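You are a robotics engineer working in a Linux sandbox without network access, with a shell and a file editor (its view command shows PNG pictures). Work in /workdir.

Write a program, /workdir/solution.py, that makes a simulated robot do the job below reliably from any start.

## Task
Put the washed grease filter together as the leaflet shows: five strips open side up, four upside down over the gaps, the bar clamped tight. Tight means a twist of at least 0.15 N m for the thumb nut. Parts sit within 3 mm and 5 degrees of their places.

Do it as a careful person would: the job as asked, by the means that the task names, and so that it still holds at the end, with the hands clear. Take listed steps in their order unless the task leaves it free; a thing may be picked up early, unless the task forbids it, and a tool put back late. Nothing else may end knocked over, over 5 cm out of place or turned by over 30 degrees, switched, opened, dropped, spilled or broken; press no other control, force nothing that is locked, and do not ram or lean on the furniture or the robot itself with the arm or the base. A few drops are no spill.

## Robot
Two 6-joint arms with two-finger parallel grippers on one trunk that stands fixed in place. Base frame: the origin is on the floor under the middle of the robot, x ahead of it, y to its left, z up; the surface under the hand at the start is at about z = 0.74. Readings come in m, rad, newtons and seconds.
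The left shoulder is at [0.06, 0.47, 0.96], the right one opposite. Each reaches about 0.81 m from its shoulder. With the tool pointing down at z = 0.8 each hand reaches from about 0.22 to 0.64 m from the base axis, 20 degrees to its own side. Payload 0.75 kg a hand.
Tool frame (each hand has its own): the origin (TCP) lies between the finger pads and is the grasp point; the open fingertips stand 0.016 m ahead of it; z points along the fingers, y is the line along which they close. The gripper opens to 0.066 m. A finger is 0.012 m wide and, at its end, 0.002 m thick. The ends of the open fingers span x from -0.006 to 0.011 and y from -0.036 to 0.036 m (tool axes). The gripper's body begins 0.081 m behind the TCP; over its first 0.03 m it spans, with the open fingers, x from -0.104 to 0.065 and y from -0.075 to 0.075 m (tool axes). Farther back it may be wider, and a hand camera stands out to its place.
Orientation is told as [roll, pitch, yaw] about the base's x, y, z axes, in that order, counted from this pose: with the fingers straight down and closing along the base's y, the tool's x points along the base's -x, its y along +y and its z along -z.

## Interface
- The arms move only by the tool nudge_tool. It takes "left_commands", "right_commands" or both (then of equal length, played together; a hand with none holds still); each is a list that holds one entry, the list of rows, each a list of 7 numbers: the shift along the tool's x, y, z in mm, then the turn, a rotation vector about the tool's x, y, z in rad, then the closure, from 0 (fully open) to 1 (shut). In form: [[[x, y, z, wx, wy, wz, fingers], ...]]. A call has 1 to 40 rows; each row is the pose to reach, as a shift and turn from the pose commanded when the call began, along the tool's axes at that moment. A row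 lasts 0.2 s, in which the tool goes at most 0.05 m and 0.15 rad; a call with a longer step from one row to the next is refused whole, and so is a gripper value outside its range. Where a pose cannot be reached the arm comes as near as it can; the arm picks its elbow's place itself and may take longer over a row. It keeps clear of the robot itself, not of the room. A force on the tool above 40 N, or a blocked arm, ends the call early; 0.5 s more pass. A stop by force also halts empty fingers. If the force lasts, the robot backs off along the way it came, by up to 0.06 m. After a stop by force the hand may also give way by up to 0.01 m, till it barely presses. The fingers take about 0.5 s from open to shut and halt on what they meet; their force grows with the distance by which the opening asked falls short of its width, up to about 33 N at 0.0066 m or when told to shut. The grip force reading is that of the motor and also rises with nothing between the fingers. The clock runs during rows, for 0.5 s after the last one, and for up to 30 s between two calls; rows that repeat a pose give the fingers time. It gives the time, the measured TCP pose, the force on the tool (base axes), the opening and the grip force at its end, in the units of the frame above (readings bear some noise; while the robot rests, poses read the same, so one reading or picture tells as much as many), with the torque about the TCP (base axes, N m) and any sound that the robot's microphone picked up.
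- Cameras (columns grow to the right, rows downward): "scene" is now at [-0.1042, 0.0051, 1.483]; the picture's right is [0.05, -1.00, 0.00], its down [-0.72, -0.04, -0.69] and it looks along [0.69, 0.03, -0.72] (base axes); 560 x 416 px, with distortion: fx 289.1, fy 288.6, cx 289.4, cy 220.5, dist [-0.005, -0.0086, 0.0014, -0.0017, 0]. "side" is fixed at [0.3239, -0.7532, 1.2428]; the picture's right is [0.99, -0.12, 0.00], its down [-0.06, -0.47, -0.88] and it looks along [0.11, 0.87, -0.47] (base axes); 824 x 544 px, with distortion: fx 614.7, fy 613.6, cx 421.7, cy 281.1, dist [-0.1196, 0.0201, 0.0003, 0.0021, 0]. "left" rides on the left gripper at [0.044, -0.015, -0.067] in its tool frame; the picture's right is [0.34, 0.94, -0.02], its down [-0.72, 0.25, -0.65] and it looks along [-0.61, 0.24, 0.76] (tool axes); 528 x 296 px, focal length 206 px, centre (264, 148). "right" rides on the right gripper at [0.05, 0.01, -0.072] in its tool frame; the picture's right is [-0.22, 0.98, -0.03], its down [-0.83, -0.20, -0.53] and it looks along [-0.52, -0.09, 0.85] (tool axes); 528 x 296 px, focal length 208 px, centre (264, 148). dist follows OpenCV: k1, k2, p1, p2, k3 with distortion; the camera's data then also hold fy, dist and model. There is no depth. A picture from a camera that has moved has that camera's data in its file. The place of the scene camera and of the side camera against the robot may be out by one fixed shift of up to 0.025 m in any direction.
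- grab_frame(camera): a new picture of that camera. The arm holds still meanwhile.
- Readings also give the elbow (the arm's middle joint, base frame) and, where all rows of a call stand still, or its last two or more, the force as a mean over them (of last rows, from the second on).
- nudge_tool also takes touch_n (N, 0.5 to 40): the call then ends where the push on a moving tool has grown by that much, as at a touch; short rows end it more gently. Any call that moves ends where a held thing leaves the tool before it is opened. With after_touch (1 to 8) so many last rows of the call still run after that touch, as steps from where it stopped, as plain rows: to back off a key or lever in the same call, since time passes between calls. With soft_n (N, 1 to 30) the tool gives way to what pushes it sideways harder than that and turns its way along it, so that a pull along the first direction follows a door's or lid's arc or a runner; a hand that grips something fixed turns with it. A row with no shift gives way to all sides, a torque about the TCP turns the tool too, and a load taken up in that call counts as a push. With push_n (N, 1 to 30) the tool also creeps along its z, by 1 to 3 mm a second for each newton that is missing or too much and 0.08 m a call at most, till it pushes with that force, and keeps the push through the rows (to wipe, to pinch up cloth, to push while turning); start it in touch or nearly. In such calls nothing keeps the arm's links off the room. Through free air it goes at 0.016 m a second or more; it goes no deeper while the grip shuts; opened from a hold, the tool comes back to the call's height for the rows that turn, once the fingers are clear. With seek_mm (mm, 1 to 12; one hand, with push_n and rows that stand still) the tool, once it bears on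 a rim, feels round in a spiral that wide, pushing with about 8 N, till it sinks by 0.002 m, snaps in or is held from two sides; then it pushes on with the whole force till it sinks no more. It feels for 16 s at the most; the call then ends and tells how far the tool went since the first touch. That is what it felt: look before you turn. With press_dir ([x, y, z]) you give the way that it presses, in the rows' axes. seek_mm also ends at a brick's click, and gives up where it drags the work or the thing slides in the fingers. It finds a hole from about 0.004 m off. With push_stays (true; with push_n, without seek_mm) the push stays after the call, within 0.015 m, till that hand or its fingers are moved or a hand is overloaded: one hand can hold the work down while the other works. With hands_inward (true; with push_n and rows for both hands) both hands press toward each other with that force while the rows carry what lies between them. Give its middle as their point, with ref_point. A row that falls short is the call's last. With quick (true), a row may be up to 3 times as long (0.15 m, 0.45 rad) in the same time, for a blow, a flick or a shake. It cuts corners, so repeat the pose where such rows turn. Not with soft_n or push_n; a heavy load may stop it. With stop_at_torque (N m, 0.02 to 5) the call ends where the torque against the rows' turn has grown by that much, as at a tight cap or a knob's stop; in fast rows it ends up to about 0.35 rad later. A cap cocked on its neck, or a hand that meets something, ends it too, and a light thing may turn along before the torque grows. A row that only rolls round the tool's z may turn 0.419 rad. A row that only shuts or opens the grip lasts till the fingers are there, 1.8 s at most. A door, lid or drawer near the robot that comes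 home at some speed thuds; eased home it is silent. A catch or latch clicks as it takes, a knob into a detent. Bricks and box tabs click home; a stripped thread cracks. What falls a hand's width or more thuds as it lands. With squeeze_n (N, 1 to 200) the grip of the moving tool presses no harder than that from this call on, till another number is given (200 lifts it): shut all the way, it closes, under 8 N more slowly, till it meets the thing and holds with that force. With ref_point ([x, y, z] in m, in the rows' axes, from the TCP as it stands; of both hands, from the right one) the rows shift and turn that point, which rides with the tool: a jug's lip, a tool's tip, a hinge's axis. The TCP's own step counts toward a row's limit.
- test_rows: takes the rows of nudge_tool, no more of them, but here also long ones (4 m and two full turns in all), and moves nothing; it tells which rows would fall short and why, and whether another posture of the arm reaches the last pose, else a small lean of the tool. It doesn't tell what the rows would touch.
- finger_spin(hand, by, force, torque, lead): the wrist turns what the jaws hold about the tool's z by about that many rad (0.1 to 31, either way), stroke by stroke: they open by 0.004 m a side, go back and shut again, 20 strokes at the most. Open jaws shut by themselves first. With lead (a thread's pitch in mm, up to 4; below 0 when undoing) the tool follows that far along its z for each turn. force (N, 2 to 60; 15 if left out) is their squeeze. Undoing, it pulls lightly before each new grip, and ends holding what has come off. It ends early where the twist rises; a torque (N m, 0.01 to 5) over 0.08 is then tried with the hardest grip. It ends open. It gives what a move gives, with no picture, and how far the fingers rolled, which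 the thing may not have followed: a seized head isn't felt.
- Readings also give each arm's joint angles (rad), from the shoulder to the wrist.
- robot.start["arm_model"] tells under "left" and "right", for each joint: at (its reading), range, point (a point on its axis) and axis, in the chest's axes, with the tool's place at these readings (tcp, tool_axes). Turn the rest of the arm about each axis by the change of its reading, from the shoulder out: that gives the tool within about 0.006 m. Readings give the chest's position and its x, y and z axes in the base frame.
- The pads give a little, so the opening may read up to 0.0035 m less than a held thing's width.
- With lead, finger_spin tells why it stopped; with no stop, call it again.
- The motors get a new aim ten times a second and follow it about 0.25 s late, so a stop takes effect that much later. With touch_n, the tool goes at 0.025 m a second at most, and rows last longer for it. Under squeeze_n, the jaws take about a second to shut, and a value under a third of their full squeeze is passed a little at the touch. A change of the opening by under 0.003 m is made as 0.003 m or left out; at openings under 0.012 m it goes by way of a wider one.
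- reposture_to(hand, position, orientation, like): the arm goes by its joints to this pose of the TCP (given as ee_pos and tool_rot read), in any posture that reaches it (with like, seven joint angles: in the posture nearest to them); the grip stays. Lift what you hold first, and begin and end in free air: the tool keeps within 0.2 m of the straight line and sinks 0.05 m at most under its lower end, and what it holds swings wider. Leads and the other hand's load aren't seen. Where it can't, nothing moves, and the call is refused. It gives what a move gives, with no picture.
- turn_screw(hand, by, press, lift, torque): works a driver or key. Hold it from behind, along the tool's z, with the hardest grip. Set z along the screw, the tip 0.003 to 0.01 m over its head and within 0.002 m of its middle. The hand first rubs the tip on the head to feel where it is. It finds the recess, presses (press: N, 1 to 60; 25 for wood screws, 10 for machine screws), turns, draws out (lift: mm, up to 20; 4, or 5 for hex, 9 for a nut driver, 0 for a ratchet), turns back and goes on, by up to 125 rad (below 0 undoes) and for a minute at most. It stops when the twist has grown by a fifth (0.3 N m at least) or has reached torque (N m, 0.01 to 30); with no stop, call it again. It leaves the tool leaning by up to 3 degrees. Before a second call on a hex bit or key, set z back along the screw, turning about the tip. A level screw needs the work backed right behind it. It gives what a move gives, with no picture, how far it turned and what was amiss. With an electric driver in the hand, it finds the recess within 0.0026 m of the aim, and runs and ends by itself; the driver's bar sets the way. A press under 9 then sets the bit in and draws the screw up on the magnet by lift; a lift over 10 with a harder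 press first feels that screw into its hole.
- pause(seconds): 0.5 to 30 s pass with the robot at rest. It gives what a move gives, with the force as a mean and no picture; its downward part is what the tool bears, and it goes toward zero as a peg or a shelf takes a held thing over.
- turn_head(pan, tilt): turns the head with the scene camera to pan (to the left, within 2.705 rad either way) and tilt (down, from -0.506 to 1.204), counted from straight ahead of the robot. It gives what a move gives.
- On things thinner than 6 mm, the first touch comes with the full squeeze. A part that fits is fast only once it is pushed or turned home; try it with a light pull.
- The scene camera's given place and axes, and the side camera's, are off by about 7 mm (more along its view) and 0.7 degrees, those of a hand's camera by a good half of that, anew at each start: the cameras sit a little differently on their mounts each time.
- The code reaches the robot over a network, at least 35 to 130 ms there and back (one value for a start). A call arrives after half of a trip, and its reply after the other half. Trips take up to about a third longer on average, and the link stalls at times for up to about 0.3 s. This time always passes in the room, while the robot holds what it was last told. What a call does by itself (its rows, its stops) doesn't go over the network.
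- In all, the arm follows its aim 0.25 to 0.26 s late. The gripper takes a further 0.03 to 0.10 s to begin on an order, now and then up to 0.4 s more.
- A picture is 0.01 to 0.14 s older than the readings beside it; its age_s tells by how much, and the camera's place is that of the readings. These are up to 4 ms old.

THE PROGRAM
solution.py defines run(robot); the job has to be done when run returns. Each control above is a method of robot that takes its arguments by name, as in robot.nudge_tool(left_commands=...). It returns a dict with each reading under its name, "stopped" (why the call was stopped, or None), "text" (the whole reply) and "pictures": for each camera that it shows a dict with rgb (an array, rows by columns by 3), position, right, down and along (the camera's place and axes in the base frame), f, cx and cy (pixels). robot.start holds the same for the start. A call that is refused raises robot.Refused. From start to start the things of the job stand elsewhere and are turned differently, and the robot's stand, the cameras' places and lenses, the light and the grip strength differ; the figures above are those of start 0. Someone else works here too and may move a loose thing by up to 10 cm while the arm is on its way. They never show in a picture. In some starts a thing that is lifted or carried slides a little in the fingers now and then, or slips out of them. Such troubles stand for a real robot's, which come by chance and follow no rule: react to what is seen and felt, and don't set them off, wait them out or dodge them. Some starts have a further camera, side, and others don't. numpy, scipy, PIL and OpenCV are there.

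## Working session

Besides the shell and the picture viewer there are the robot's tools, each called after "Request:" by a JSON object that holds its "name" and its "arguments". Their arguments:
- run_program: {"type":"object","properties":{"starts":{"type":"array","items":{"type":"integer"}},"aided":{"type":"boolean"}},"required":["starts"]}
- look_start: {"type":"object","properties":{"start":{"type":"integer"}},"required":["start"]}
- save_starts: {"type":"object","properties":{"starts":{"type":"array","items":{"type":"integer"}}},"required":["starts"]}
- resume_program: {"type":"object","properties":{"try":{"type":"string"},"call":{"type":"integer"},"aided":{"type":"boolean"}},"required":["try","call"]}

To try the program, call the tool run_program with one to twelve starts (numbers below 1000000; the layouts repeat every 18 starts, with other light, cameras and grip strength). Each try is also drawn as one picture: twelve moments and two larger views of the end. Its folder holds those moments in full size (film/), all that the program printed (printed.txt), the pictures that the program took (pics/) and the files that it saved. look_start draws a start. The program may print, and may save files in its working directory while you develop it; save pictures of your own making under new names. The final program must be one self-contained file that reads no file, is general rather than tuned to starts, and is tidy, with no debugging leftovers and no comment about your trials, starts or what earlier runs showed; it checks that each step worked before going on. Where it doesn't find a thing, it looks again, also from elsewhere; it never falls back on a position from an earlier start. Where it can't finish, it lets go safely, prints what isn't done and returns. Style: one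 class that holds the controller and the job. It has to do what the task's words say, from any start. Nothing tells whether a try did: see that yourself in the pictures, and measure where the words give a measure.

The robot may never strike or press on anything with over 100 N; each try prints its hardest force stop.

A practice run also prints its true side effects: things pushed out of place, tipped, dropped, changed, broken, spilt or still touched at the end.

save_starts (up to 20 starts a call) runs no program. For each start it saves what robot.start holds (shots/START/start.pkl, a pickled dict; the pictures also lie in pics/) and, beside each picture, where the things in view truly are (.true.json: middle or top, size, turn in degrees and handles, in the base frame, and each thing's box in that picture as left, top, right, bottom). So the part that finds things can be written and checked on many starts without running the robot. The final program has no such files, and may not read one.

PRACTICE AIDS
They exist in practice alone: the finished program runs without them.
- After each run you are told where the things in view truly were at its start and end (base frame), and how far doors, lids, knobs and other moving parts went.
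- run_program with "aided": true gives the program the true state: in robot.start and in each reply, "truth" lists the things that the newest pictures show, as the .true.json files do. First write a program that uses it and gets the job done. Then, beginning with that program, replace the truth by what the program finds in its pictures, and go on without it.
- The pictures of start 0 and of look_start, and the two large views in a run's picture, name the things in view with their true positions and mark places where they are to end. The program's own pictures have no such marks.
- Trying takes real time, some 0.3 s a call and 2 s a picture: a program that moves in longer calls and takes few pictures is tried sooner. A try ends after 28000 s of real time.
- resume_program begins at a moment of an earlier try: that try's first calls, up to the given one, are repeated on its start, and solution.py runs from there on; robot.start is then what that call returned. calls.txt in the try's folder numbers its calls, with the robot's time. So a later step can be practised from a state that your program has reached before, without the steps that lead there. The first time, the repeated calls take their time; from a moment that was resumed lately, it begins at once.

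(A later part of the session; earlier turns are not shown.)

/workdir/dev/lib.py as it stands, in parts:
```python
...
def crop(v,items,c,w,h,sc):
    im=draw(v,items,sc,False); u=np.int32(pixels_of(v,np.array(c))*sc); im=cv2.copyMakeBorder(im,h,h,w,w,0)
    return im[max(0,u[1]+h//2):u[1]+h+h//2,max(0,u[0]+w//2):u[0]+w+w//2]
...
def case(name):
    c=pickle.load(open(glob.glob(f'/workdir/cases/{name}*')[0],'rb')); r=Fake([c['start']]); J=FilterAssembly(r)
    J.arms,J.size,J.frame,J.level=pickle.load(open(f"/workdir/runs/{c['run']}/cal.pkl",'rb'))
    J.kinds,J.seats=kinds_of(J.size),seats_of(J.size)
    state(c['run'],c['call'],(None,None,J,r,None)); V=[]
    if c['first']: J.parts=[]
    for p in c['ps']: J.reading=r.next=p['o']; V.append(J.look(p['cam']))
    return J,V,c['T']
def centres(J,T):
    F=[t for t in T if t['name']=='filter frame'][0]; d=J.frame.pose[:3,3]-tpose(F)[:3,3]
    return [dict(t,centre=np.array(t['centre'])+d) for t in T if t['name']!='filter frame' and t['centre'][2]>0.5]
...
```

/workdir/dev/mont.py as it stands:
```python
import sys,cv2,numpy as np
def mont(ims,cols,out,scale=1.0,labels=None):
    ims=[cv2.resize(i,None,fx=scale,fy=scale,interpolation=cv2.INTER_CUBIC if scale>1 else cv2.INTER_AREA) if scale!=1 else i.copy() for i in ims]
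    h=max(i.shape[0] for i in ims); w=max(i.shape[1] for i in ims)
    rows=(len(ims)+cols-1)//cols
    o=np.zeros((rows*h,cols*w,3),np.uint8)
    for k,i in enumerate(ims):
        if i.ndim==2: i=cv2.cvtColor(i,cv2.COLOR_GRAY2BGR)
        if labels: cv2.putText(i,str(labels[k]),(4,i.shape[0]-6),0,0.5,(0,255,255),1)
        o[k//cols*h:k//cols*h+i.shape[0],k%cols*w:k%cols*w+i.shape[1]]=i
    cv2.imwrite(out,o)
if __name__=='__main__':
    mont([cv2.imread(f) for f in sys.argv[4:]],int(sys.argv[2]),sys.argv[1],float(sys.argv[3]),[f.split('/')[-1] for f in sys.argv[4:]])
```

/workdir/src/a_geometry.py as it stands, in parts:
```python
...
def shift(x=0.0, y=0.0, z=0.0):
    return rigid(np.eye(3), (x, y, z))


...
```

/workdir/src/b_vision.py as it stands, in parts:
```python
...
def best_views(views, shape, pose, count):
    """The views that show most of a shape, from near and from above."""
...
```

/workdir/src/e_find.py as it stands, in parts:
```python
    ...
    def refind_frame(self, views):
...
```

```bash
cd /workdir && cat src/g_handle.py src/h_nuts.py
```

```text
    # ------------------------------------------------------------ handling

    def inspect(self, hand, part, grasp):
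        """Looks at a loose part from aside and from just above; tells if it has hardly moved."""
        was, shoulder = middle(part), self.arms[hand].chain.points[1]
        aside = part.pose[:3, 1] * np.sign(part.pose[:3, 1] @ (shoulder - was))
        yaw = np.arctan2(-aside[1], -aside[0])
        views = self.tour(hand, [(was, 0.09 * aside + (0, 0, 0.18), yaw)])
        self.travel(hand, shift(z=0.04) @ part.pose @ grasp.approach)
        views.append(self.look(hand))
        self.relocate(views, part)
        proof = min(part.proof * right_way_up(views, part),
                    0.1 + support(views[-1:], part.shape, part.pose, self.around(part)))
        DEBUG('   found', ERR(self, part), '%.2f %.2f' % (part.proof, proof), 'moved %.1f' % (norm(middle(part) - was) * 1000))  #D
        if proof < 0.5 or not self.rests(part) or self.overlaps(part):
            self.phantoms.append((part.kind.name, was))
            self.parts = self.things(self.frame, part)
            raise Setback(f"the {part.kind.name} isn't where it was")
        return norm(middle(part) - was) < 0.006

    def grip(self, hand, part, grasp):
        """Goes down round a part and grips it."""
        arm, goal = self.arms[hand], part.pose @ grasp.approach
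        above = part.pose @ shift(z=grasp.depth + 0.008) @ grasp.approach
        arm.closure = 1 - grasp.opening / OPEN
        self.follow(hand, line(self.tool(hand), above))
        self.settle(hand, above, (0.0012, 0.0012, 0.003))
        self.follow(hand, line(above, goal, 0.005))
        DEBUG('   down', ((self.tool(hand) - goal)[:3, 3] * 1000).round(1))  #D
        if (self.tool(hand) - goal)[2, 3] > 0.004:
            raise Setback(f"the fingers didn't get down round the {part.kind.name}")
        self.set_gap(hand, 0)
        DEBUG('   gap %.1f of %.1f' % (self.gap(hand) * 1000, grasp.width * 1000), self.reading[hand + '_grasp_force'])  #D
        if not -0.005 < self.gap(hand) - grasp.width < 0.003:
            self.phantoms.append((part.kind.name, middle(part)))
            raise Setback(f"the fingers didn't close on the {part.kind.name}")
        arm.part, arm.grasp, arm.refuge = part, grasp, self.tool(hand)
        arm.hold = inverse(self.tool(hand)) @ goal @ inverse(grasp.pose)
        arm.hold[1, 3] = inverse(grasp.pose)[1, 3]

    def grip_on_frame(self, hand, part, grasp):
        """Grips the frame or what is fast on it, after a look from just above."""
        self.travel(hand, shift(z=0.04) @ part.pose @ grasp.pose)
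        self.track_frame(self.look_with_both(), 0.004)
        self.grip(hand, part, grasp)

    def let_go(self, hand):
        arm = self.arms[hand]
        arm.part = None
        self.set_gap(hand, arm.grasp.opening - 0.001)
        self.follow(hand, line(self.tool(hand), shift(z=0.035) @ self.tool(hand), 0.005))
        arm.closure = 0.0

    def check_hold(self, hand, views):
        """Sees how the part lies in the hand, also if it has slid there."""
        arm, part, tool = self.arms[hand], self.arms[hand].part, self.tool(hand)
        for view in views:
            view.pose = tool @ inverse(view.tools[hand]) @ view.pose
        slack = np.diag([0.0012, 0.0007, 0.0015, 0.004 + 0.8 * arm.grasp.width, 0.05, 0.01])
        root = adjoint(inverse(arm.hold) @ shift(*TIP)) @ slack
        guesses = [(tool @ arm.hold, root * factors)
                   for factors in (1, (5, 1, 3, 3, 3, 1), (13, 1, 2, 1, 1, 1))]
        DUMP(self, hand, views)  #D
        proof, part.pose = best_fit(views, part.shape, guesses, self.things(part), 0.04)
        DEBUG('   hold %.2f' % proof, (to_vector(shift(*-TIP) @ inverse(self.tool(hand)) @ part.pose @ inverse(arm.hold) @ shift(*TIP)) * 1000).round(1), ERR(self, part))  #D
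        if proof < 0.42:
            raise Setback(f"the {part.kind.name} isn't seen in the hand")
        arm.hold = inverse(tool) @ part.pose

    def size_up(self, hand, seat, within):
        """Comes down to just over a seat and sees how the frame and the held part truly lie. The
        other hand looks while the part is high, so that its ends stand out from the frame."""
        arm, other, place = self.arms[hand], OTHER[hand], self.seat_pose(seat)[:3, 3]
        tool, side = self.frame.pose @ within @ arm.grasp.pose, HANDS[other]
        hull = apply(arm.hold, np.concatenate(arm.part.shape.edges))
        low = apply(tool @ arm.hold, corners(arm.part.shape.bounds))[:, 2].min()
        tool = shift(z=place[2] + seat.depth + 0.01 - low) @ tool
        self.travel(hand, shift(z=0.05) @ tool)
        self.watch(other, place)
        own, views = [self.look(hand)], [self.look(other)]
        self.follow(hand, line(self.tool(hand), tool))
        own.append(self.look(hand))
        if seat.name == "bar":
            stud = apply(self.frame.pose, self.size * np.r_[side * FRAME.stud_x, 0, FRAME.stud_top])
            views += self.tour(other, [(stud, (x, side * y, z), side * yaw)
                                       for x, y, z, yaw in STUD_VIEWS])
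        bare = [without(view, apply(view.tools[hand], hull)) for view in own + views]
        self.track_frame(bare)
        self.fit_frame(bare[:2], 0.001)
        DEBUG('   own', *self.note)  #D
        for view, clear in zip(views, bare[2:]):
            root = 3 * self.play(view, self.frame.pose)
            seen = refine([clear], self.frame.shape, self.frame.pose, root, self.lying())
            view.pose = self.frame.pose @ inverse(seen.pose) @ view.pose
        self.check_hold(hand, own[1:] + views)

    def centre(self, hand, seat, tool):
        """Centres a strip in a seat that leaves it play, and lets it go. The fingers go to their
        place open and shut there, low on its walls so that they can't roll it over. Holding on,
        the arm would strain and spring aside afterwards."""
        arm = self.arms[hand]
        arm.part = None
        self.set_gap(hand, arm.grasp.opening)
        height = apply(tool, TIP)[2] - self.seat_pose(seat)[2, 3]
        self.settle(hand, shift(z=0.003 - height) @ tool, (0.004, 0.0005, 0.003))
        self.set_gap(hand, 0)
        DEBUG('   shut %.1f of %.1f' % (self.gap(hand) * 1000, arm.grasp.width * 1000), self.reading[hand + '_contact_force'])  #D
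        self.let_go(hand)

    def seek(self, hand, seat):
        """Feels for the stud with the nut that bears on it. Lets go if it went on, and tells so."""
        arm = self.arms[hand]
        self.send(hand, [arm.command] * 2, may_stop=True, push_n=8, seek_mm=4)
        DEBUG(self.reading['text'].split('head pan')[1], ((self.tool(hand) @ arm.hold - self.seat_pose(seat))[:3, 3] * 1000).round(1), self.reading[hand + '_contact_force'])  #D
        arm.command = self.read_pose(hand)
        if (self.tool(hand) @ arm.hold - self.seat_pose(seat))[2, 3] < 0.004:
            arm.part = None
            self.set_gap(hand, arm.grasp.opening, may_stop=True)
        self.withdraw(hand)
        return arm.part is None

    def lower(self, hand, way, lag):
        """Takes the held part along a way into its seat, and tells whether it went all the way."""
        arm = self.arms[hand]
        ends = apply(arm.hold, 0.8 * arm.part.shape.bounds * (1, 0, 0))
        self.settle(hand, way[0], (0.0008, 0.0008, 0.002), ends)
        for stage, limit in ((way[1:-1], lag), (line(way[-2], way[-1], 0.004), 0.006)):
            self.follow(hand, stage)
            DEBUG('   in', ((self.tool(hand) - stage[-1])[:3, 3] * 1000).round(1), self.reading[hand + '_contact_force'])  #D
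            if (self.tool(hand) - stage[-1])[2, 3] > min(limit, 0.006):
                return False
        return True

    def insert(self, hand, seat, within):
        """Lowers the held part into its seat; if it catches, looks again and wiggles it in."""
        arm = self.arms[hand]
        for attempt, (slip, wiggle) in enumerate(INSERTIONS):
            self.size_up(hand, seat, within)
            goal = self.frame.pose @ within
            ways = [goal @ way_in(seat.depth, tilt, slip, wiggle) @ inverse(arm.hold)
                    for tilt in ((-1, 1) if "strip" in seat.name else (0,))]
            ways = [way for way in ways
                    if all(self.posture(hand, way[k], FULL_REACH) is not None for k in (0, -1))]
            if not ways:
                raise Setback(f"the {seat.name} has turned too far in the fingers")
            ways.sort(key=lambda way: max(stretch(arm.chain, way[0]), 0.56) + 0.02 * way[0, 2, 2])
            if self.lower(hand, ways[attempt // 2 % len(ways)], 0.0038 + wiggle):
                if seat.name == "upper strip":
                    return self.centre(hand, seat, goal @ inverse(arm.hold))
                return self.let_go(hand)
            if seat.name == "nut" and self.seek(hand, seat):
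                return None
        raise Setback(f"the {seat.name} won't go into its place")

    def lay_down(self, hand, tool):
        """Sets the held part down with the tool at this pose."""
        arm = self.arms[hand]
        self.travel(hand, shift(z=0.015) @ tool)
        self.follow(hand, line(self.tool(hand), shift(z=-0.002) @ tool, 0.004))
        arm.part.pose = tool @ arm.hold
        self.let_go(hand)

    def slide_frame(self, hand, goal):
        arm = self.arms[hand]
        self.follow(hand, line(self.tool(hand), goal @ inverse(arm.hold), 0.006))
        self.move_frame_to(level_at(self.tool(hand) @ arm.hold, self.level))
        self.let_go(hand)
        self.track_frame(self.look_over(hand, self.frame.pose[:3, 3]), 0.008)

    def look_over(self, hand, place):
        """Pictures of a place on the frame, from two sides and from where the other hand is."""
        target, side = (place + self.frame.pose[:3, 3]) / 2, HANDS[hand]
        views = self.tour(hand, [(target, (-0.12, 0.0, 0.2), 0.0),
                                 (target, (-0.03, 0.13 * side, 0.21), 0.0)])
        return views + [self.look(OTHER[hand])]

    def review(self, views):
        """Checks the fitted parts that are on top or just under the bar; one that doesn't sit well
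        counts as loose, and so does what lies on it."""
        filled = [seat for seat in self.seats if seat.part]
        top = filled[-1].name if filled else None
        for seat in filled:
            if seat.turned or seat.name not in (("upper strip", top) if top == "bar" else (top,)):
                continue
            part, place = seat.part, self.seat_pose(seat)
            guesses = [(place, np.diag([0.001, 0.002, 0.0005, 0.01, 0.005, 0.02])),
                       (shift(z=0.007) @ place, np.diag([0.003, 0.003, 0.005, 0.06, 0.08, 0.03]))]
            part.proof, part.pose = best_fit(views, part.shape, guesses, self.things(part), 0.07)
            play = 0.004 if seat.name != "upper strip" else 0.0027 if top == "bar" else 0.0016
            offset = inverse(place) @ part.pose
            if part.proof < 0.45:
                seat.part, self.parts = None, self.things(self.frame, part)
            elif abs(offset[1, 3]) > play or not self.lies_in(part, seat):
                seat.part = None
            elif self.stages() and self.stages()[0][0].pose[2, 3] < seat.pose[2, 3]:
                seat.part = None
            DEBUG('   seated' if seat.part else '   UNSEATED', '%.2f' % part.proof, (to_vector(offset) * 1000).round(1), TRUE(self, seat))  #D

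    def relay(self, move):
        """Takes a part to another spot on the board."""
        hand, part, arm = move.hand, move.part, self.arms[move.hand]
        self.grip(hand, part, move.grasp)
        arm.refuge = move.goal @ move.grasp.pose
        self.travel(hand, shift(z=0.055) @ arm.refuge)
        self.check_hold(hand, self.look_with_both())
        tool = move.goal @ inverse(arm.hold)
        self.lay_down(hand, arm.refuge if self.posture(hand, tool, FULL_REACH) is None else tool)
        part.pose, part.relays = move.goal, part.relays + 1

    def fit(self, move):
        """Puts a part into its seat, or centres one that is there, and sees how it sits."""
        hand, part, seat = move.hand, move.part, move.seat
        within = inverse(self.frame.pose) @ move.goal
        if self.lies_in(part, seat):
            self.track_frame([self.look(hand)])
            self.grip(hand, part, move.grasp)
            goal = max((self.seat_pose(seat) @ turning for turning in part.kind.turns),
                       key=lambda goal: goal[:3, 0] @ part.pose[:3, 0])
            self.centre(hand, seat, goal @ move.grasp.pose)
        else:
            self.grip(hand, part, move.grasp)
            self.insert(hand, seat, within)
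        seat.part, part.pose = part, self.seat_pose(seat)
        views = self.look_over(hand, move.goal[:3, 3])
        self.track_frame(views)
        self.review(views)

    def make(self, move):
        hand, part, seat, grasp = move.hand, move.part, move.seat, move.grasp
        DEBUG('MOVE', part.kind.name, hand, 'cost %.1f lean %.2f' % (move.cost, move.grasp.lean), (apply(move.grasp.pose, TIP) * 1000).round(), 'seat %.0f' % (seat.pose[0, 3] * 1000) if seat else move.goal[:2, 3], 'call', len(self.robot.log)); SAVE(self)  #D
        self.watch(OTHER[hand], move.goal[:3, 3], part.pose @ grasp.pose, move.goal @ grasp.pose)
        if part is not self.frame and not self.inspect(hand, part, grasp):
            return
        self.mishaps.append(wrist_of(part.pose @ grasp.pose))
        if part is self.frame:
            self.grip_on_frame(hand, part, grasp)
            self.slide_frame(hand, move.goal)
        elif seat is None:
            self.relay(move)
        else:
            self.fit(move)
        self.mishaps.pop()

    # ------------------------------------------------------------ the nuts

    def twist_after(self, hand, angle):
        """Turns the fingertips on clockwise. Gives the torque against that, friction included."""
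        self.send(hand, [self.arms[hand].command @ shift(*TIP) @ turn(z=angle) @ shift(*-TIP)] * 2)
        return self.reading[f"{hand}_wrist_torque"][2]

    def wind_back(self, hand, seat):
        """The pose of a nut on its stud, turned so that the wrist has a whole stroke ahead."""
        arm = self.arms[hand]
        sunk = min(seat.turned / (2 * np.pi) * NUT.lead, FRAME.thread - FRAME.tight)
        pose = shift(z=-self.size * sunk) @ self.seat_pose(seat)
        angles = backward(arm.chain, pose @ seat.part.kind.grasps[0].pose, self.angles(hand))
        return pose @ turn(z=2.75 - HANDS[hand] * (angles - arm.offsets)[5])

    def stroke(self, hand, seat, idle):
        """Grips a nut and turns it till it resists or the wrist is spent. Gives the twist reached.
        It bears down on the nut, which keeps the frame from turning along."""
        nut, grasp, twist = seat.part, seat.part.kind.grasps[0], 0.0
        nut.pose = self.wind_back(hand, seat)
        self.grip_on_frame(hand, nut, grasp)
        self.arms[hand].part = None
        for angle in np.arange(1, 21) * NUT.step:
            self.follow(hand, [shift(z=-NUT.press) @ nut.pose @ turn(z=-angle) @ grasp.pose])
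            seat.turned += NUT.step
            idle.append(self.reading[f"{hand}_wrist_torque"][2])
            DEBUG(' %.0f/%.0f' % (100 * (idle[-1] - np.median(idle)), self.reading[hand + '_contact_force'][2]), end='')  #D
            if idle[-1] - np.median(idle) > TWIST.felt:
                twist = self.pull_tight(hand, np.median(idle))
                if twist > TWIST.felt:
                    break
        DEBUG(' z %.1f' % ((self.tool(hand) - nut.pose @ grasp.pose)[2, 3] * 1000))  #D
        self.let_go(hand)
        return twist

    def pull_tight(self, hand, friction):
        """Turns on in small steps, and gives the greatest mean twist of three readings in a row."""
        twists, best = [self.twist_after(hand, 0.025) - friction for _ in range(2)], 0.0
        for _ in range(10):
            twists.append(self.twist_after(hand, 0.025) - friction)
            best = max(best, np.mean(twists[-3:]))
            if not TWIST.felt < best < TWIST.aim:
                break
        DEBUG('   twists', np.int32(np.array(twists) * 100), end='')  #D
        return best

    def screw_on(self, seat):
        """Runs a nut down its stud stroke by stroke, and tightens it."""
        nut, place = seat.part, self.seat_pose(seat)
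        hand = self.nearest_hand(place)
        DEBUG('SCREW', hand, 'call', len(self.robot.log)); SAVE(self)  #D
        self.watch(OTHER[hand], self.frame.pose[:3, 3], place)
        self.travel(hand, shift(z=0.04) @ self.wind_back(hand, seat) @ nut.kind.grasps[0].pose)
        idle, twists = [self.twist_after(hand, NUT.step) for _ in range(12)], []
        DEBUG('   friction %.2f' % np.median(idle))  #D
        for _ in range(18):
            twists.append(self.stroke(hand, seat, idle))
            pulls = sum(twist > TWIST.felt for twist in twists)
            if max(twists) >= (TWIST.aim if pulls < 3 else TWIST.enough) or pulls == 8:
                break
        views = self.look_over(hand, place[:3, 3])
        self.track_frame(views, 0.006)
        guess = nut.pose, spread(0.0005, 0.003, 0.01, 0.001)
        proof, nut.pose = best_fit(views, nut.shape, [guess], self.things(nut), 0)
        height = nut.pose[2, 3] - self.level - self.size * FRAME.tight
        DEBUG('   NUT turns %.1f proof %.2f height %.1f' % (seat.turned / 6.283, proof, height * 1000), np.round(twists, 2), TRUE(self, seat))  #D
        if proof < 0.45 or height > 0.003:
            seat.turned = 0.0
            raise Setback("a nut hasn't run down its stud")
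        seat.twist = max(twists, default=0.0)
        if seat.twist < TWIST.enough:
            raise Setback("a nut hasn't come tight")

    # ------------------------------------------------------------ the job

    def slack_nuts(self):
        return [seat for seat in self.seats
                if seat.name == "nut" and seat.part and seat.twist < TWIST.enough]

    def assemble(self):
        for _ in range(45):
            if slack := self.slack_nuts():
                self.screw_on(slack[0])
            elif self.stages():
                self.make(self.plan_next())
            else:
                return
        raise Setback("the parts don't stay in their places")

    def free_hands(self):
        """Lays down what is still held where there is room for it, and opens both hands."""
        for hand, arm in self.arms.items():
            if arm.part is self.frame or (arm.part and self.gap(hand) < 0.5 * arm.grasp.width):
                arm.part = None
            if not arm.part:
                self.set_gap(hand, self.gap(hand) + 0.007, may_stop=True)
            self.withdraw(hand)
        for hand, arm in self.arms.items():
            if arm.part:
                self.park(OTHER[hand])
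                self.lay_down(hand, arm.refuge)
            self.set_gap(hand, OPEN)

    def attempt(self, *steps):
        try:
            for step in steps:
                step()
        except (Setback, self.robot.Refused) as setback:
            print(f"Setback: {setback}")
            DEBUG('   at call', len(self.robot.log) - 1); self.seats and SAVE(self)  #D
            return False
        return True

    def run(self):
        for _ in range(MAX_SETBACKS):
            preparing = () if self.seats else (self.get_ready,)
            if self.attempt(self.free_hands, *preparing, self.take_stock, self.assemble):
                break
        for _ in range(3):
            if self.attempt(self.free_hands, self.park_both):
                break
        undone = [f"one {seat.name} isn't in its place" for seat in self.seats if not seat.part]
        undone += ["one nut isn't tight"] * len(self.slack_nuts())
        if undone or not self.seats:
            print("Not done:", "; ".join(undone) or "nothing is put together")
        else:
            print("The filter is put together and both nuts are tight.")
```

```bash
cd /workdir && cat dev/t18.py dev/lib.py dev/e6.py dev/mk.sh dev/ed.py; cat dev/harness.py; cat /tmp/b0.txt | head -120
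```

```text
from lib import *
import lib; lib.DEBUG=lambda *a,**k:None
def one(name):
    J,V,T=case(name); t=time.process_time(); S=V[:26]
    J.refind_frame(S); J.review(best_views(S,J.frame.shape,J.frame.pose,5)); before=J.loose()
    J.find_parts(S,before); out=judge(J,T)
    return '%s %.0fs min %.2f %s'%(name,time.process_time()-t,min([p.proof for p in J.loose()]+[1]),'; '.join(out))
if __name__=='__main__':
    from multiprocessing import Pool
    names=sorted({os.path.basename(f)[:-4] for a in sys.argv[1:] for f in glob.glob('/workdir/cases/'+a+'*')})
    for s in Pool(2).imap(one,names): print(s,flush=True)
import sys,time,pickle,glob,os
sys.path.insert(0,'/workdir/dev')
from mont import mont
exec(compile(''.join(open(f).read() for f in sorted(glob.glob('/workdir/src/*.py'))),'core','exec'))
np.set_printoptions(precision=2,suppress=True,linewidth=200)
cv2.setNumThreads(1)
def load(run):
    f=open(f'/workdir/runs/{run}/log.pkl','rb'); L=pickle.load(f); P=[]
    if isinstance(L,dict):
        L=[L]
        while f.peek(1): L.append(pickle.load(f))
    for o in L[1:]:
        if 'taken' in o and o.get('pictures'):
            (c,p),=o['pictures'].items(); P.append(dict(cam=c,tag=o['tag'],pic=p,o=o,img=p['rgb'][...,::-1].copy()))
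    return L,P
def bgr(v):
    return np.uint8(255*cv2.cvtColor(v.lab/np.float32([1,1.5,1.5]),cv2.COLOR_Lab2BGR).clip(0,1))
COL=[(0,255,0),(255,255,0),(0,0,255),(255,0,255),(0,255,255),(255,128,0)]
def draw(v,items,sc=2,mask=True):
    im=cv2.resize(bgr(v),None,fx=sc,fy=sc,interpolation=cv2.INTER_CUBIC)
    if mask:
        cs,_=cv2.findContours(cv2.resize(v.free,im.shape[1::-1],interpolation=0),cv2.RETR_LIST,cv2.CHAIN_APPROX_NONE); cv2.drawContours(im,cs,-1,(200,80,80),1)
    for k,p in enumerate(items):
        P=edge_samples(v,p.shape,p.pose,[o for o in items if o is not p],max(2.5,5/sc))[0]
        for u in (pixels_of(v,apply(p.pose,P))+0.5)*sc-0.5: cv2.circle(im,tuple(np.rint(u*16).astype(int)),8,COL[k%6],-1,cv2.LINE_AA,4)
    return im
def rd(o,h): return rigid(Rotation.from_euler('xyz',o[h+'_tool_rot']).as_matrix(),o[h+'_ee_pos'])@DOWN

import json
def shot(k):
    return pickle.load(open(f'/workdir/shots/{k}/start.pkl','rb')), json.load(open(f'/workdir/shots/{k}/pics/000_scene.true.json'))
DEBUG=print
class Fake:
    def __init__(s,L): s.start=L[0]
    def grab_frame(s,camera): return s.next
def replay(run):
    L,P=load(run); r=Fake(L); J=FilterAssembly(r)
    def look(p):
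        J.reading=r.next=p['o']; return J.look(p['cam'])
    return L,P,J,r,look
def calibrated(k):
    L,P,J,r,look=replay(f'005_start{k}'); J.arms,J.size,J.frame,J.level=pickle.load(open(f'/workdir/dev/cal{k}.pkl','rb'))
    return L,P,J,r,look
def tpose(t):
    T=shift(*t['centre'])@turn(z=np.radians(t['yaw']))
    if t['name']=='baffle strip': return T@turn(z=np.pi/2)@turn(x=np.pi*(t['tilt']>90))
    if t['name'] in('clamp bar','filter frame','thumb nut'): T[2,3]=t['foot_top_z'][0]
    return T
def crop(v,items,c,w,h,sc):
    im=draw(v,items,sc,False); u=np.int32(pixels_of(v,np.array(c))*sc); im=cv2.copyMakeBorder(im,h,h,w,w,0)
    return im[max(0,u[1]+h//2):u[1]+h+h//2,max(0,u[0]+w//2):u[0]+w+w//2]
def ba(G,make,free,items,root,its=10):
    """items: Record(v,size,pose,expected,others)"""
    for it in range(its):
        w=1.5 if it<3 else 0.8
        Hs=np.eye(len(free))*1e4; bs=np.zeros(len(free)); sc=[]
        sh0=make(1.0); shs=[]
        for k in free:
            setattr(G,k,getattr(G,k)+1e-5); shs.append((make(1.0).edges-sh0.edges)/1e-5); setattr(G,k,getattr(G,k)-1e-5)
        for e in items:
            sh=make(e.size); f=refine([e.v],sh,e.pose,root,e.others,expected=e.expected,widths=(w,)); e.pose=f.pose
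            if f.count<8: continue
            sc.append(f.score)
            P,D,_=edge_samples(e.v,sh,e.pose,e.others,3); u,n=edge_normals(e.v,e.pose,P,D); off,st=edge_peaks(e.v,u,n,np.ceil(2.5*w+1))
            vo=st*np.exp(-.5*(off/w)**2); t=vo.sum(1); y=(vo*off).sum(1)/(t+1e-9); W=t/(t+.25)
            C=inverse(e.v.pose)@e.pose; S=apply(C,P); sl=n*e.v.focal/S[:,2:]; sl=np.c_[sl,-(sl*S[:,:2]).sum(1)/S[:,2]]@C[:3,:3]; Jc=np.c_[sl,np.cross(P,sl)]
            A=sh.edges[:,0]; B=sh.edges[:,1]-A; tt=(((P[:,None]-A)*B).sum(2)/(B*B).sum(1)).clip(0,1); d=norm(A+tt[...,None]*B-P[:,None]); i=d.argmin(1); tt=tt[np.arange(len(P)),i][:,None]; W=W*(d.min(1)<1e-6)
            Gm=np.array([((s[i,0]*(1-tt)+s[i,1]*tt)*e.size*sl).sum(1) for s in shs]).T
            Ai=np.linalg.inv((Jc.T*W)@Jc+np.linalg.inv(root@root.T)); Bm=(Gm.T*W)@Jc
            Hs+=(Gm.T*W)@Gm-Bm@Ai@Bm.T; bs+=(Gm.T*W)@y-Bm@Ai@((Jc.T*W)@y)
        for k,x in zip(free,np.linalg.solve(Hs,bs)): setattr(G,k,getattr(G,k)+1.5*x)
        if it in(0,its//2,its-1): print(round(np.mean(sc),3),' '.join(f'{k}={getattr(G,k)*1000:.2f}' for k in free))
def commands(L,h):
    c=rd(L[0],h)
    for o in L:
        kw=o.get('kw',{})
        if o.get('call')=='reposture_to' and kw['hand']==h: c=rd({h+'_tool_rot':kw['orientation'],h+'_ee_pos':kw['position']},h)
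        if h+'_commands' in kw and o['call']=='nudge_tool':
            c=c@from_vector(np.array(kw[h+'_commands'][0][-1][:6])/np.repeat([1000,1],3))
            if o['stopped']: c=rd(o,h)
        yield o,c
def recal(run):
    L,P,J,r,look=replay(run); J.arms,J.size,J.frame,J.level=pickle.load(open(f'/workdir/runs/{run}/cal.pkl','rb'))
    J.kinds,J.seats=kinds_of(J.size),seats_of(J.size); J.frame.kind=J.kinds['frame']; J.frame.shape=J.frame.kind.shape
    for p in P: p['i']=[k for k,o in enumerate(L) if o is p['o']][0]
    return L,P,J,r,look
def state(run,call,log=None):
    L,P,J,r,look=log or recal(run); st=pickle.load(open(f'/workdir/runs/{run}/state{call}.pkl','rb')); T=st['things']
    for p in T: p.kind=J.kinds[p.name]; p.shape=p.kind.shape
    J.frame,J.parts,J.board=T[0],T[1:],st['board']
    for s,(i,d) in zip(J.seats,st['seats']): s.part,(s.turned,s.twist)=None if i is None else T[i],d
    return L,P,J,r,look
def truths(k):
    T={}
    for f in glob.glob(f'/workdir/shots/{k}/pics/*.true.json'):
        for t in json.load(open(f))['things']: T[t['name'],tuple(t['centre'])]=t
    return list(T.values())

def pics(P,a,b): return [p for p in P if a<=p['i']<=b]

def case(name):
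    c=pickle.load(open(glob.glob(f'/workdir/cases/{name}*')[0],'rb')); r=Fake([c['start']]); J=FilterAssembly(r)
    J.arms,J.size,J.frame,J.level=pickle.load(open(f"/workdir/runs/{c['run']}/cal.pkl",'rb'))
    J.kinds,J.seats=kinds_of(J.size),seats_of(J.size)
    state(c['run'],c['call'],(None,None,J,r,None)); V=[]
    if c['first']: J.parts=[]
    for p in c['ps']: J.reading=r.next=p['o']; V.append(J.look(p['cam']))
    return J,V,c['T']
def centres(J,T):
    F=[t for t in T if t['name']=='filter frame'][0]; d=J.frame.pose[:3,3]-tpose(F)[:3,3]
    return [dict(t,centre=np.array(t['centre'])+d) for t in T if t['name']!='filter frame' and t['centre'][2]>0.5]
def tilt_of(p):
    roll={'upper strip':np.pi,'tipped strip':np.pi/2}.get(p.kind.name,0)
    return np.degrees(np.arccos(np.clip((p.pose@turn(x=roll))[2,2],-1,1)))
def judge(J,T):
    T=centres(J,T); out=[]; used=[]
    for p in J.parts:
        q=min([t for t in T if t['name'][-3:]==p.kind.name[-3:]] or T,key=lambda q:norm(middle(p)-q['centre'])); e=middle(p)-q['centre']
        lim=0.007+0.02*norm(middle(p)-middle(J.frame))
        if norm(e)>lim or abs(tilt_of(p)-q['tilt'])>10: out.append('BAD %s %.2f e%s %.0f/%d'%(p.kind.name[0],p.proof,(e*1000).round().astype(int).tolist(),tilt_of(p),q['tilt']))
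        else:
            used.append(q)
            if q['tilt']%180>3 and q['tilt']<177: out.append('ok %s %.2f %.0f/%d'%(p.kind.name[0],p.proof,tilt_of(p),q['tilt']))
    out+=['MISS %s %d'%(t['name'][-3:],t['tilt']) for t in T if all(norm(t['centre']-u['centre'])>0.006 for u in used)]
    return out
TRUE=ERR=lambda *a:''
MAX_SETBACKS = 26
import sys as _sys
class _Stop(BaseException): pass
def main(r):
    seed = int(abs(r.start['left_ee_pos'][0] * 1e4) + abs(r.start['right_ee_pos'][1] * 1e8) + r.start['pictures']['left']['rgb'].sum())
    rng = np.random.default_rng(seed); J = r.job = FilterAssembly(r); st = Record(drops=0, bad=0, by={})
    mode = MODES[seed % len(MODES)]; print('MODE', mode)
    plain = r.__getattr__('nudge_tool')
    def nudge(**kw):
        hand = 'left' if 'left_commands' in kw else 'right'; arm = J.arms[hand]; rows = kw[hand + '_commands'][0]
        if arm.part is not None and _sys._getframe(3).f_code.co_name == 'travel' and len(rows) > 7 and _sys._getframe(5).f_code.co_name != 'free_hands':
            name = arm.part.kind.name; p, most = mode.get(name.split()[0], (0, 0))
            if st.by.get(name, 0) < most and rng.random() < p * len(rows):
                j = rng.integers(5 if J.tool(hand)[2, 3] < J.level + 0.06 else 1, len(rows) - 1); st.by[name] = st.by.get(name, 0) + 1
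                rows = [row[:6] + [row[6] if k < j else 1 - (arm.grasp.width + 0.004) / OPEN] for k, row in enumerate(rows[:j + 4])]
                plain(**{hand + '_commands': [rows]}); o = dict(plain(**{hand + '_commands': [[[0] * 6 + [1]] * 2]}))
                o['stopped'] = 'INJECTED drop of ' + name; st.bad = -1
                return o
        return plain(**kw)
    r.nudge_tool = nudge
    attempt = J.attempt
    def counted(*steps):
        ok = attempt(*steps); st.bad += not ok
        if st.bad > 3: raise _Stop
        return ok
    J.attempt = counted
    try: J.run()
    except _Stop: print('Not done: GAVE UP')
    FINAL(J); print('\n' + ' ' * 2500)
MODES = [dict(lower=(0.012, 3), upper=(0.02, 6), bar=(0.02, 2), nut=(0.02, 3)), dict(upper=(0.03, 8), bar=(0.02, 2), nut=(0.02, 3)), dict(bar=(0.04, 4), nut=(0.04, 7))]
#!/bin/bash
# mk.sh experiment.py [run call]
cat /workdir/src/*.py /workdir/dev/harness.py "$1" > /workdir/solution.py
if [ -n "$2" ]; then python3 -c "
import base64,zlib
print('STATE =',base64.b64encode(zlib.compress(open('/workdir/runs/$2/state$3.pkl','rb').read()))); print('BASE = $3')" >> /workdir/solution.py; fi
python3 -m py_compile /workdir/solution.py && rm -rf /workdir/__pycache__
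python3 -m pyflakes /workdir/solution.py 2>/dev/null | grep -v STATE | head
import glob
def sub(old,new,count=1):
    hits=[f for f in glob.glob('/workdir/src/*.py') if old in open(f).read()]
    assert len(hits)==1,(hits,old[:60])
    s=open(hits[0]).read(); assert count==0 or s.count(old)==count,(s.count(old),old[:60])
    open(hits[0],'w').write(s.replace(old,new))
def redef(name,new):
    """replace a whole def (function or method) by new text"""
    import re
    for f in glob.glob('/workdir/src/*.py'):
        s=open(f).read(); m=re.search(r'^( *)def %s\('%name,s,re.M)
        if m:
            lines=s[m.start():].split('\n'); n=1; last=1
            while n<len(lines) and (not lines[n].strip() or len(lines[n])-len(lines[n].lstrip())>len(m.group(1))):
                n+=1
                if lines[n-1].strip(): last=n
            rest='\n'.join(lines[last:])
            new=new.strip('\n')
            open(f,'w').write(s[:m.start()]+(new+'\n'+rest if new else rest.lstrip('\n'))); return
    raise KeyError(name)


# ======== dev harness
import pickle as _pk, time as _tm, traceback as _tb
np.set_printoptions(precision=2, suppress=True, linewidth=200)
DEBUG = print
class _Logged:
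    def __init__(s, robot):
        s.r = robot; s.start = robot.start; s.Refused = robot.Refused; s.last = robot.start; s.tag = ''
        s.file = open('log.pkl', 'wb'); _pk.dump(dict(robot.start, tag='start'), s.file); s.log = [0]; s.truth = robot.start.get('truth'); s.job = None
    def __getattr__(s, name):
        if name == 'tf': raise AttributeError(name)
        def call(**kw):
            o = getattr(s.r, name)(**kw)
            if 't' in o: s.last = o
            if name == 'grab_frame' and o.get('truth') is not None: s.truth = o['truth']
            d = {k: v for k, v in s.last.items() if k not in ('pictures', 'arm_model')}; d.update(o); d.update(tag=s.tag, call=name, kw=kw)
            _pk.dump(d, s.file); s.file.flush(); s.log.append(0); return o
        return call
def run(robot):
    r = _Logged(robot); t0 = _tm.time(); c0 = _tm.process_time()
    try:
        main(r)
    except BaseException:
        print(_tb.format_exc())
    if r.job is not None: _pk.dump((r.job.arms, r.job.size, r.job.frame, r.job.level), open('cal.pkl', 'wb'))
    print('calls', len(r.log), 'rss', __import__('resource').getrusage(0).ru_maxrss // 1000, 'real %.0f cpu %.0f robot %.0f' % (_tm.time() - t0, _tm.process_time() - c0, r.last['t']))
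_NAMES = {'lower strip': 'baffle strip', 'upper strip': 'baffle strip', 'bar': 'clamp bar', 'nut': 'thumb nut', 'frame': 'filter frame'}
def ERR(J, p):
    """estimate minus truth, both relative to the frame, mm in base axes"""
    tr = J.robot.truth
    if not tr: return ''
    f = [t for t in tr if t['name'] == 'filter frame']
    if f: J.robot.tf = f[0]
    f = J.robot.tf if hasattr(J.robot, 'tf') else J.robot.start['truth'][0]
    c = apply(p.pose, (0, 0, p.kind.shape.bounds[1, 2] / 2))
    T = [t for t in tr + J.robot.start['truth'] if t['name'] == _NAMES.get(p.kind.name, 'baffle strip' if 'strip' in p.kind.name else 'thumb nut')]
    t = min(T, key=lambda t: norm(c - t['centre']))
    e = c - J.frame.pose[:3, 3] - (t['centre'] - np.r_[f['centre'][:2], f['foot_top_z'][0]])
    return 'err %s tilt %.0f/%d' % ((e * 1000).round(1), np.degrees(np.arccos(min(1, p.pose[2, 2]))), t['tilt'])
def TRUE(J, seat):
    """true offset of the nearest part from its seat, in frame axes (mm), z = centre over the frame's foot"""
    tr = J.robot.truth
    if not tr or not hasattr(J.robot, 'tf'): return ''
    f = J.robot.tf; F = shift(*f['centre'][:2], f['foot_top_z'][0]) @ turn(z=heading(J.frame.pose))
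    T = [t for t in tr if t['name'] == _NAMES[seat.name] and (seat.name != 'upper strip' or t['tilt'] > 90)]
    if not T: return ''
    t = min(T, key=lambda t: norm(apply(inverse(F), t['centre']) - seat.pose[:3, 3]))
    return 'TRUE %s' % ((apply(inverse(F), t['centre']) - seat.pose[:3, 3] * (1, 1, 0)) * 1000).round(1)
def SAVE(J):
    def slim(p): return Record(**{k: v for k, v in vars(p).items() if k not in ('kind', 'shape', 'picks', 'name')}, name=p.kind.name)
    idx = lambda p: None if p is None else [q is p for q in J.things()].index(True)
    st = dict(arms={h: Record(**dict(vars(a), part=idx(a.part))) for h, a in J.arms.items()}, size=J.size, level=J.level, board=J.board,
              things=[slim(p) for p in J.things()], seats=[(idx(s.part), (s.turned, s.twist)) for s in J.seats])
    _pk.dump(st, open('state%d.pkl' % (len(J.robot.log) - 1 + getattr(J, 'base', 0)), 'wb'))
def LOAD(r):
    import base64, zlib
    st = _pk.loads(zlib.decompress(base64.b64decode(STATE))); J = r.job = FilterAssembly.__new__(FilterAssembly); J.base = BASE; J.phantoms = []; J.mishaps = []
    J.robot, J.reading, J.arms, J.size, J.level, J.board = r, r.start, st['arms'], st['size'], st['level'], st['board']
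    J.kinds, J.seats = kinds_of(J.size), seats_of(J.size); T = st['things']
    for p in T: p.kind = J.kinds[p.name]; p.shape = p.kind.shape
    J.frame, J.parts = T[0], T[1:]
    for s, (i, d) in zip(J.seats, st['seats']): s.part, (s.turned, s.twist) = None if i is None else T[i], d or (0, 0)
    for a in J.arms.values(): a.part = None if a.part is None else T[a.part]
    return J
def FINAL(J):
    J.robot.turn_head(pan=0.0, tilt=0.9); tr = J.robot.grab_frame(camera='scene').get('truth')
    if not tr or not J.seats: return
    J.robot.tf = [t for t in tr if t['name'] == 'filter frame'][0]
    print('FINAL', ' '.join(TRUE(J, s)[5:].replace('  ', ' ') for s in J.seats[5:]), 'twists', np.round([s.twist for s in J.seats[-2:]], 2))
def DUMP(J, hand, views):
    a = J.arms[hand]
    _pk.dump(dict(hand=hand, poses=[v.pose for v in views], at=[v.at for v in views], hold=a.hold, grasp=a.grasp, tool=J.tool(hand), name=a.part.kind.name, frame=J.frame.pose),
             open('hold%d.pkl' % (len(J.robot.log) - 1), 'wb'))
019_10_0722d 25s min 0.74 
019_13_0125d 36s min 0.76 
019_2_0786d 14s min 0.64 
019_5_0282d 35s min 0.83 
022_17_0186d 34s min 0.70 
022_17_0563d 24s min 0.69 
022_7_0281d 41s min 0.72 
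022_7_0744d 22s min 0.79 
022_9_0177d 37s min 0.80 
023_21_0191d 33s min 0.69 ok l 0.81 5/7; ok n 0.69 23/26
023_22_0505d 13s min 0.69 
023_7_0263d 28s min 0.77 
027_0_0444d 15s min 0.74 ok b 0.74 11/11
027_0_0523d 11s min 0.84 ok b 0.85 11/11
027_0_0603d 19s min 0.82 MISS bar 11
027_10_0366d 25s min 0.74 
027_10_0463d 25s min 0.74 
027_10_0542d 38s min 0.74 
027_10_0641d 58s min 0.62 BAD u 0.62 e[-4, 16, 12] 136/0; MISS rip 90
027_10_0802d 56s min 0.65 BAD u 0.65 e[-1, -2, 3] 157/90; MISS rip 90
027_11_0182d 40s min 0.75 
027_11_0343d 67s min 0.62 BAD u 0.62 e[1, 15, 10] 144/0; MISS rip 0
027_12_0330d 44s min 0.70 
027_12_0434d 31s min 0.70 
027_12_0534d 32s min 0.70 
027_12_0612d 51s min 0.70 BAD u 0.70 e[-3, 18, 0] 148/90; MISS rip 90
027_13_0310d 30s min 0.69 BAD u 0.69 e[4, 15, 6] 167/0; MISS rip 0
027_14_0432d 23s min 0.68 
027_14_0516d 24s min 0.68 
027_14_0599d 14s min 0.81 
027_14_0710d 8s min 0.81 
027_14_0788d 8s min 0.81 
027_14_0866d 8s min 0.80 
027_14_0944d 8s min 0.80 
027_14_1021d 8s min 0.81 
027_14_1100d 8s min 0.81 
027_14_1450d 6s min 0.75 
027_17_0313d 28s min 0.71 
027_17_0388d 35s min 0.59 ok u 0.72 180/170
027_17_0521d 24s min 0.74 
027_17_0596d 24s min 0.74 
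027_17_0671d 24s min 0.71 
027_17_0781d 38s min 0.54 BAD n 0.54 e[345, -398, -4] 42/0
027_17_0962d 17s min 0.52 BAD n 0.52 e[347, -397, -5] 42/0
027_2_0186d 43s min 0.62 
027_2_0323d 41s min 0.67 ok l 0.83 11/11
027_2_0681d 60s min 0.60 ok u 0.60 163/161; MISS nut 11
027_3_0317d 25s min 0.72 ok n 0.72 23/24
027_3_0432d 34s min 0.71 ok n 0.71 23/24
027_3_0602d 21s min 0.74 ok n 0.74 23/24; ok u 0.74 172/171
027_3_0790d 20s min 0.69 ok n 0.72 23/23
027_3_0869d 47s min 0.66 ok n 0.73 23/23
027_3_0952d 21s min 0.69 ok n 0.73 23/23; ok u 0.69 159/162
027_3_1062d 49s min 0.63 ok n 0.71 23/22; BAD u 0.63 e[0, 6, 10] 166/0; MISS rip 150
027_3_1394d 24s min 0.71 BAD u 0.78 e[-2, -3, 0] 166/150; ok u 0.76 152/152; ok n 0.71 23/21; MISS rip 150
027_3_1703d 8s min 0.72 ok n 0.72 23/20
027_3_1784d 8s min 0.68 BAD n 0.68 e[0, -1, -1] 0/180; MISS nut 180
027_5_0320d 28s min 0.79 
027_5_0573d 13s min 0.84 
027_5_0649d 21s min 0.75 
027_5_0730d 18s min 0.74 
027_5_0862d 7s min 0.81 
027_5_1266d 5s min 0.80 
027_8_0247d 35s min 0.78 ok l 0.85 5/7
027_8_0329d 35s min 0.77 ok l 0.84 5/7
027_8_0781d 13s min 0.52 BAD n 0.52 e[221, 240, -5] 47/33; MISS nut 33
027_9_0486d 14s min 0.85 
027_9_0564d 13s min 0.85 
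027_9_1004d 7s min 0.84 
027_9_1079d 6s min 0.79 
```

```bash
cd /workdir && cp -r src /tmp/src_bak5 && cd dev && export OMP_NUM_THREADS=1 && cat > t19.py <<'E'
from lib import *
import lib; lib.DEBUG=lambda *a,**k:None
ims=[]
for name,tl,nm in [('027_10_0641',90,'rip'),('027_10_0802',90,'rip'),('027_12_0612',90,'rip'),('027_3_1062',150,'rip'),('027_0_0603',11,'bar'),('027_8_0781',33,'nut')]:
    J,V,T=case(name); S=V[:26]; J.refind_frame(S)
    t=[t for t in centres(J,T) if t['tilt']==tl and t['name'][-3:]==nm][0]; print(name,len(V),t)
    p=shift(*t['centre'])
    for v in best_views(S,J.kinds['nut'].shape,p,4):
        ims.append(cv2.resize(crop(v,[],t['centre'],440,300,2),(440,300)))
cv2.imwrite('/workdir/v/a.png',np.vstack([np.hstack(ims[k:k+4]) for k in range(0,len(ims),4)]))
E
python3 t19.py
```

```text
027_10_0641 30 {'name': 'baffle strip', 'centre': array([0.44, 0.14, 0.78]), 'size': [0.031, 0.166, 0.017], 'yaw': 100.0, 'tilt': 90, 'foot_top_z': [0.766, 0.798]}
027_10_0802 30 {'name': 'baffle strip', 'centre': array([0.44, 0.14, 0.78]), 'size': [0.031, 0.166, 0.017], 'yaw': 100.0, 'tilt': 90, 'foot_top_z': [0.766, 0.798]}
027_12_0612 28 {'name': 'baffle strip', 'centre': array([ 0.48, -0.08,  0.77]), 'size': [0.032, 0.168, 0.017], 'yaw': -89.0, 'tilt': 90, 'foot_top_z': [0.759, 0.79]}
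027_3_1062 30 {'name': 'baffle strip', 'centre': array([ 0.44, -0.02,  0.77]), 'size': [0.028, 0.15, 0.015], 'yaw': -97.0, 'tilt': 150, 'foot_top_z': [0.755, 0.782]}
027_0_0603 26 {'name': 'clamp bar', 'centre': array([0.42, 0.09, 0.78]), 'size': [0.262, 0.021, 0.025], 'yaw': 141.0, 'tilt': 11, 'foot_top_z': [0.752, 0.816]}
027_8_0781 28 {'name': 'thumb nut', 'centre': array([ 0.47, -0.19,  0.79]), 'size': [0.023, 0.022, 0.015], 'yaw': -144.0, 'tilt': 33, 'foot_top_z': [0.778, 0.807]}
```

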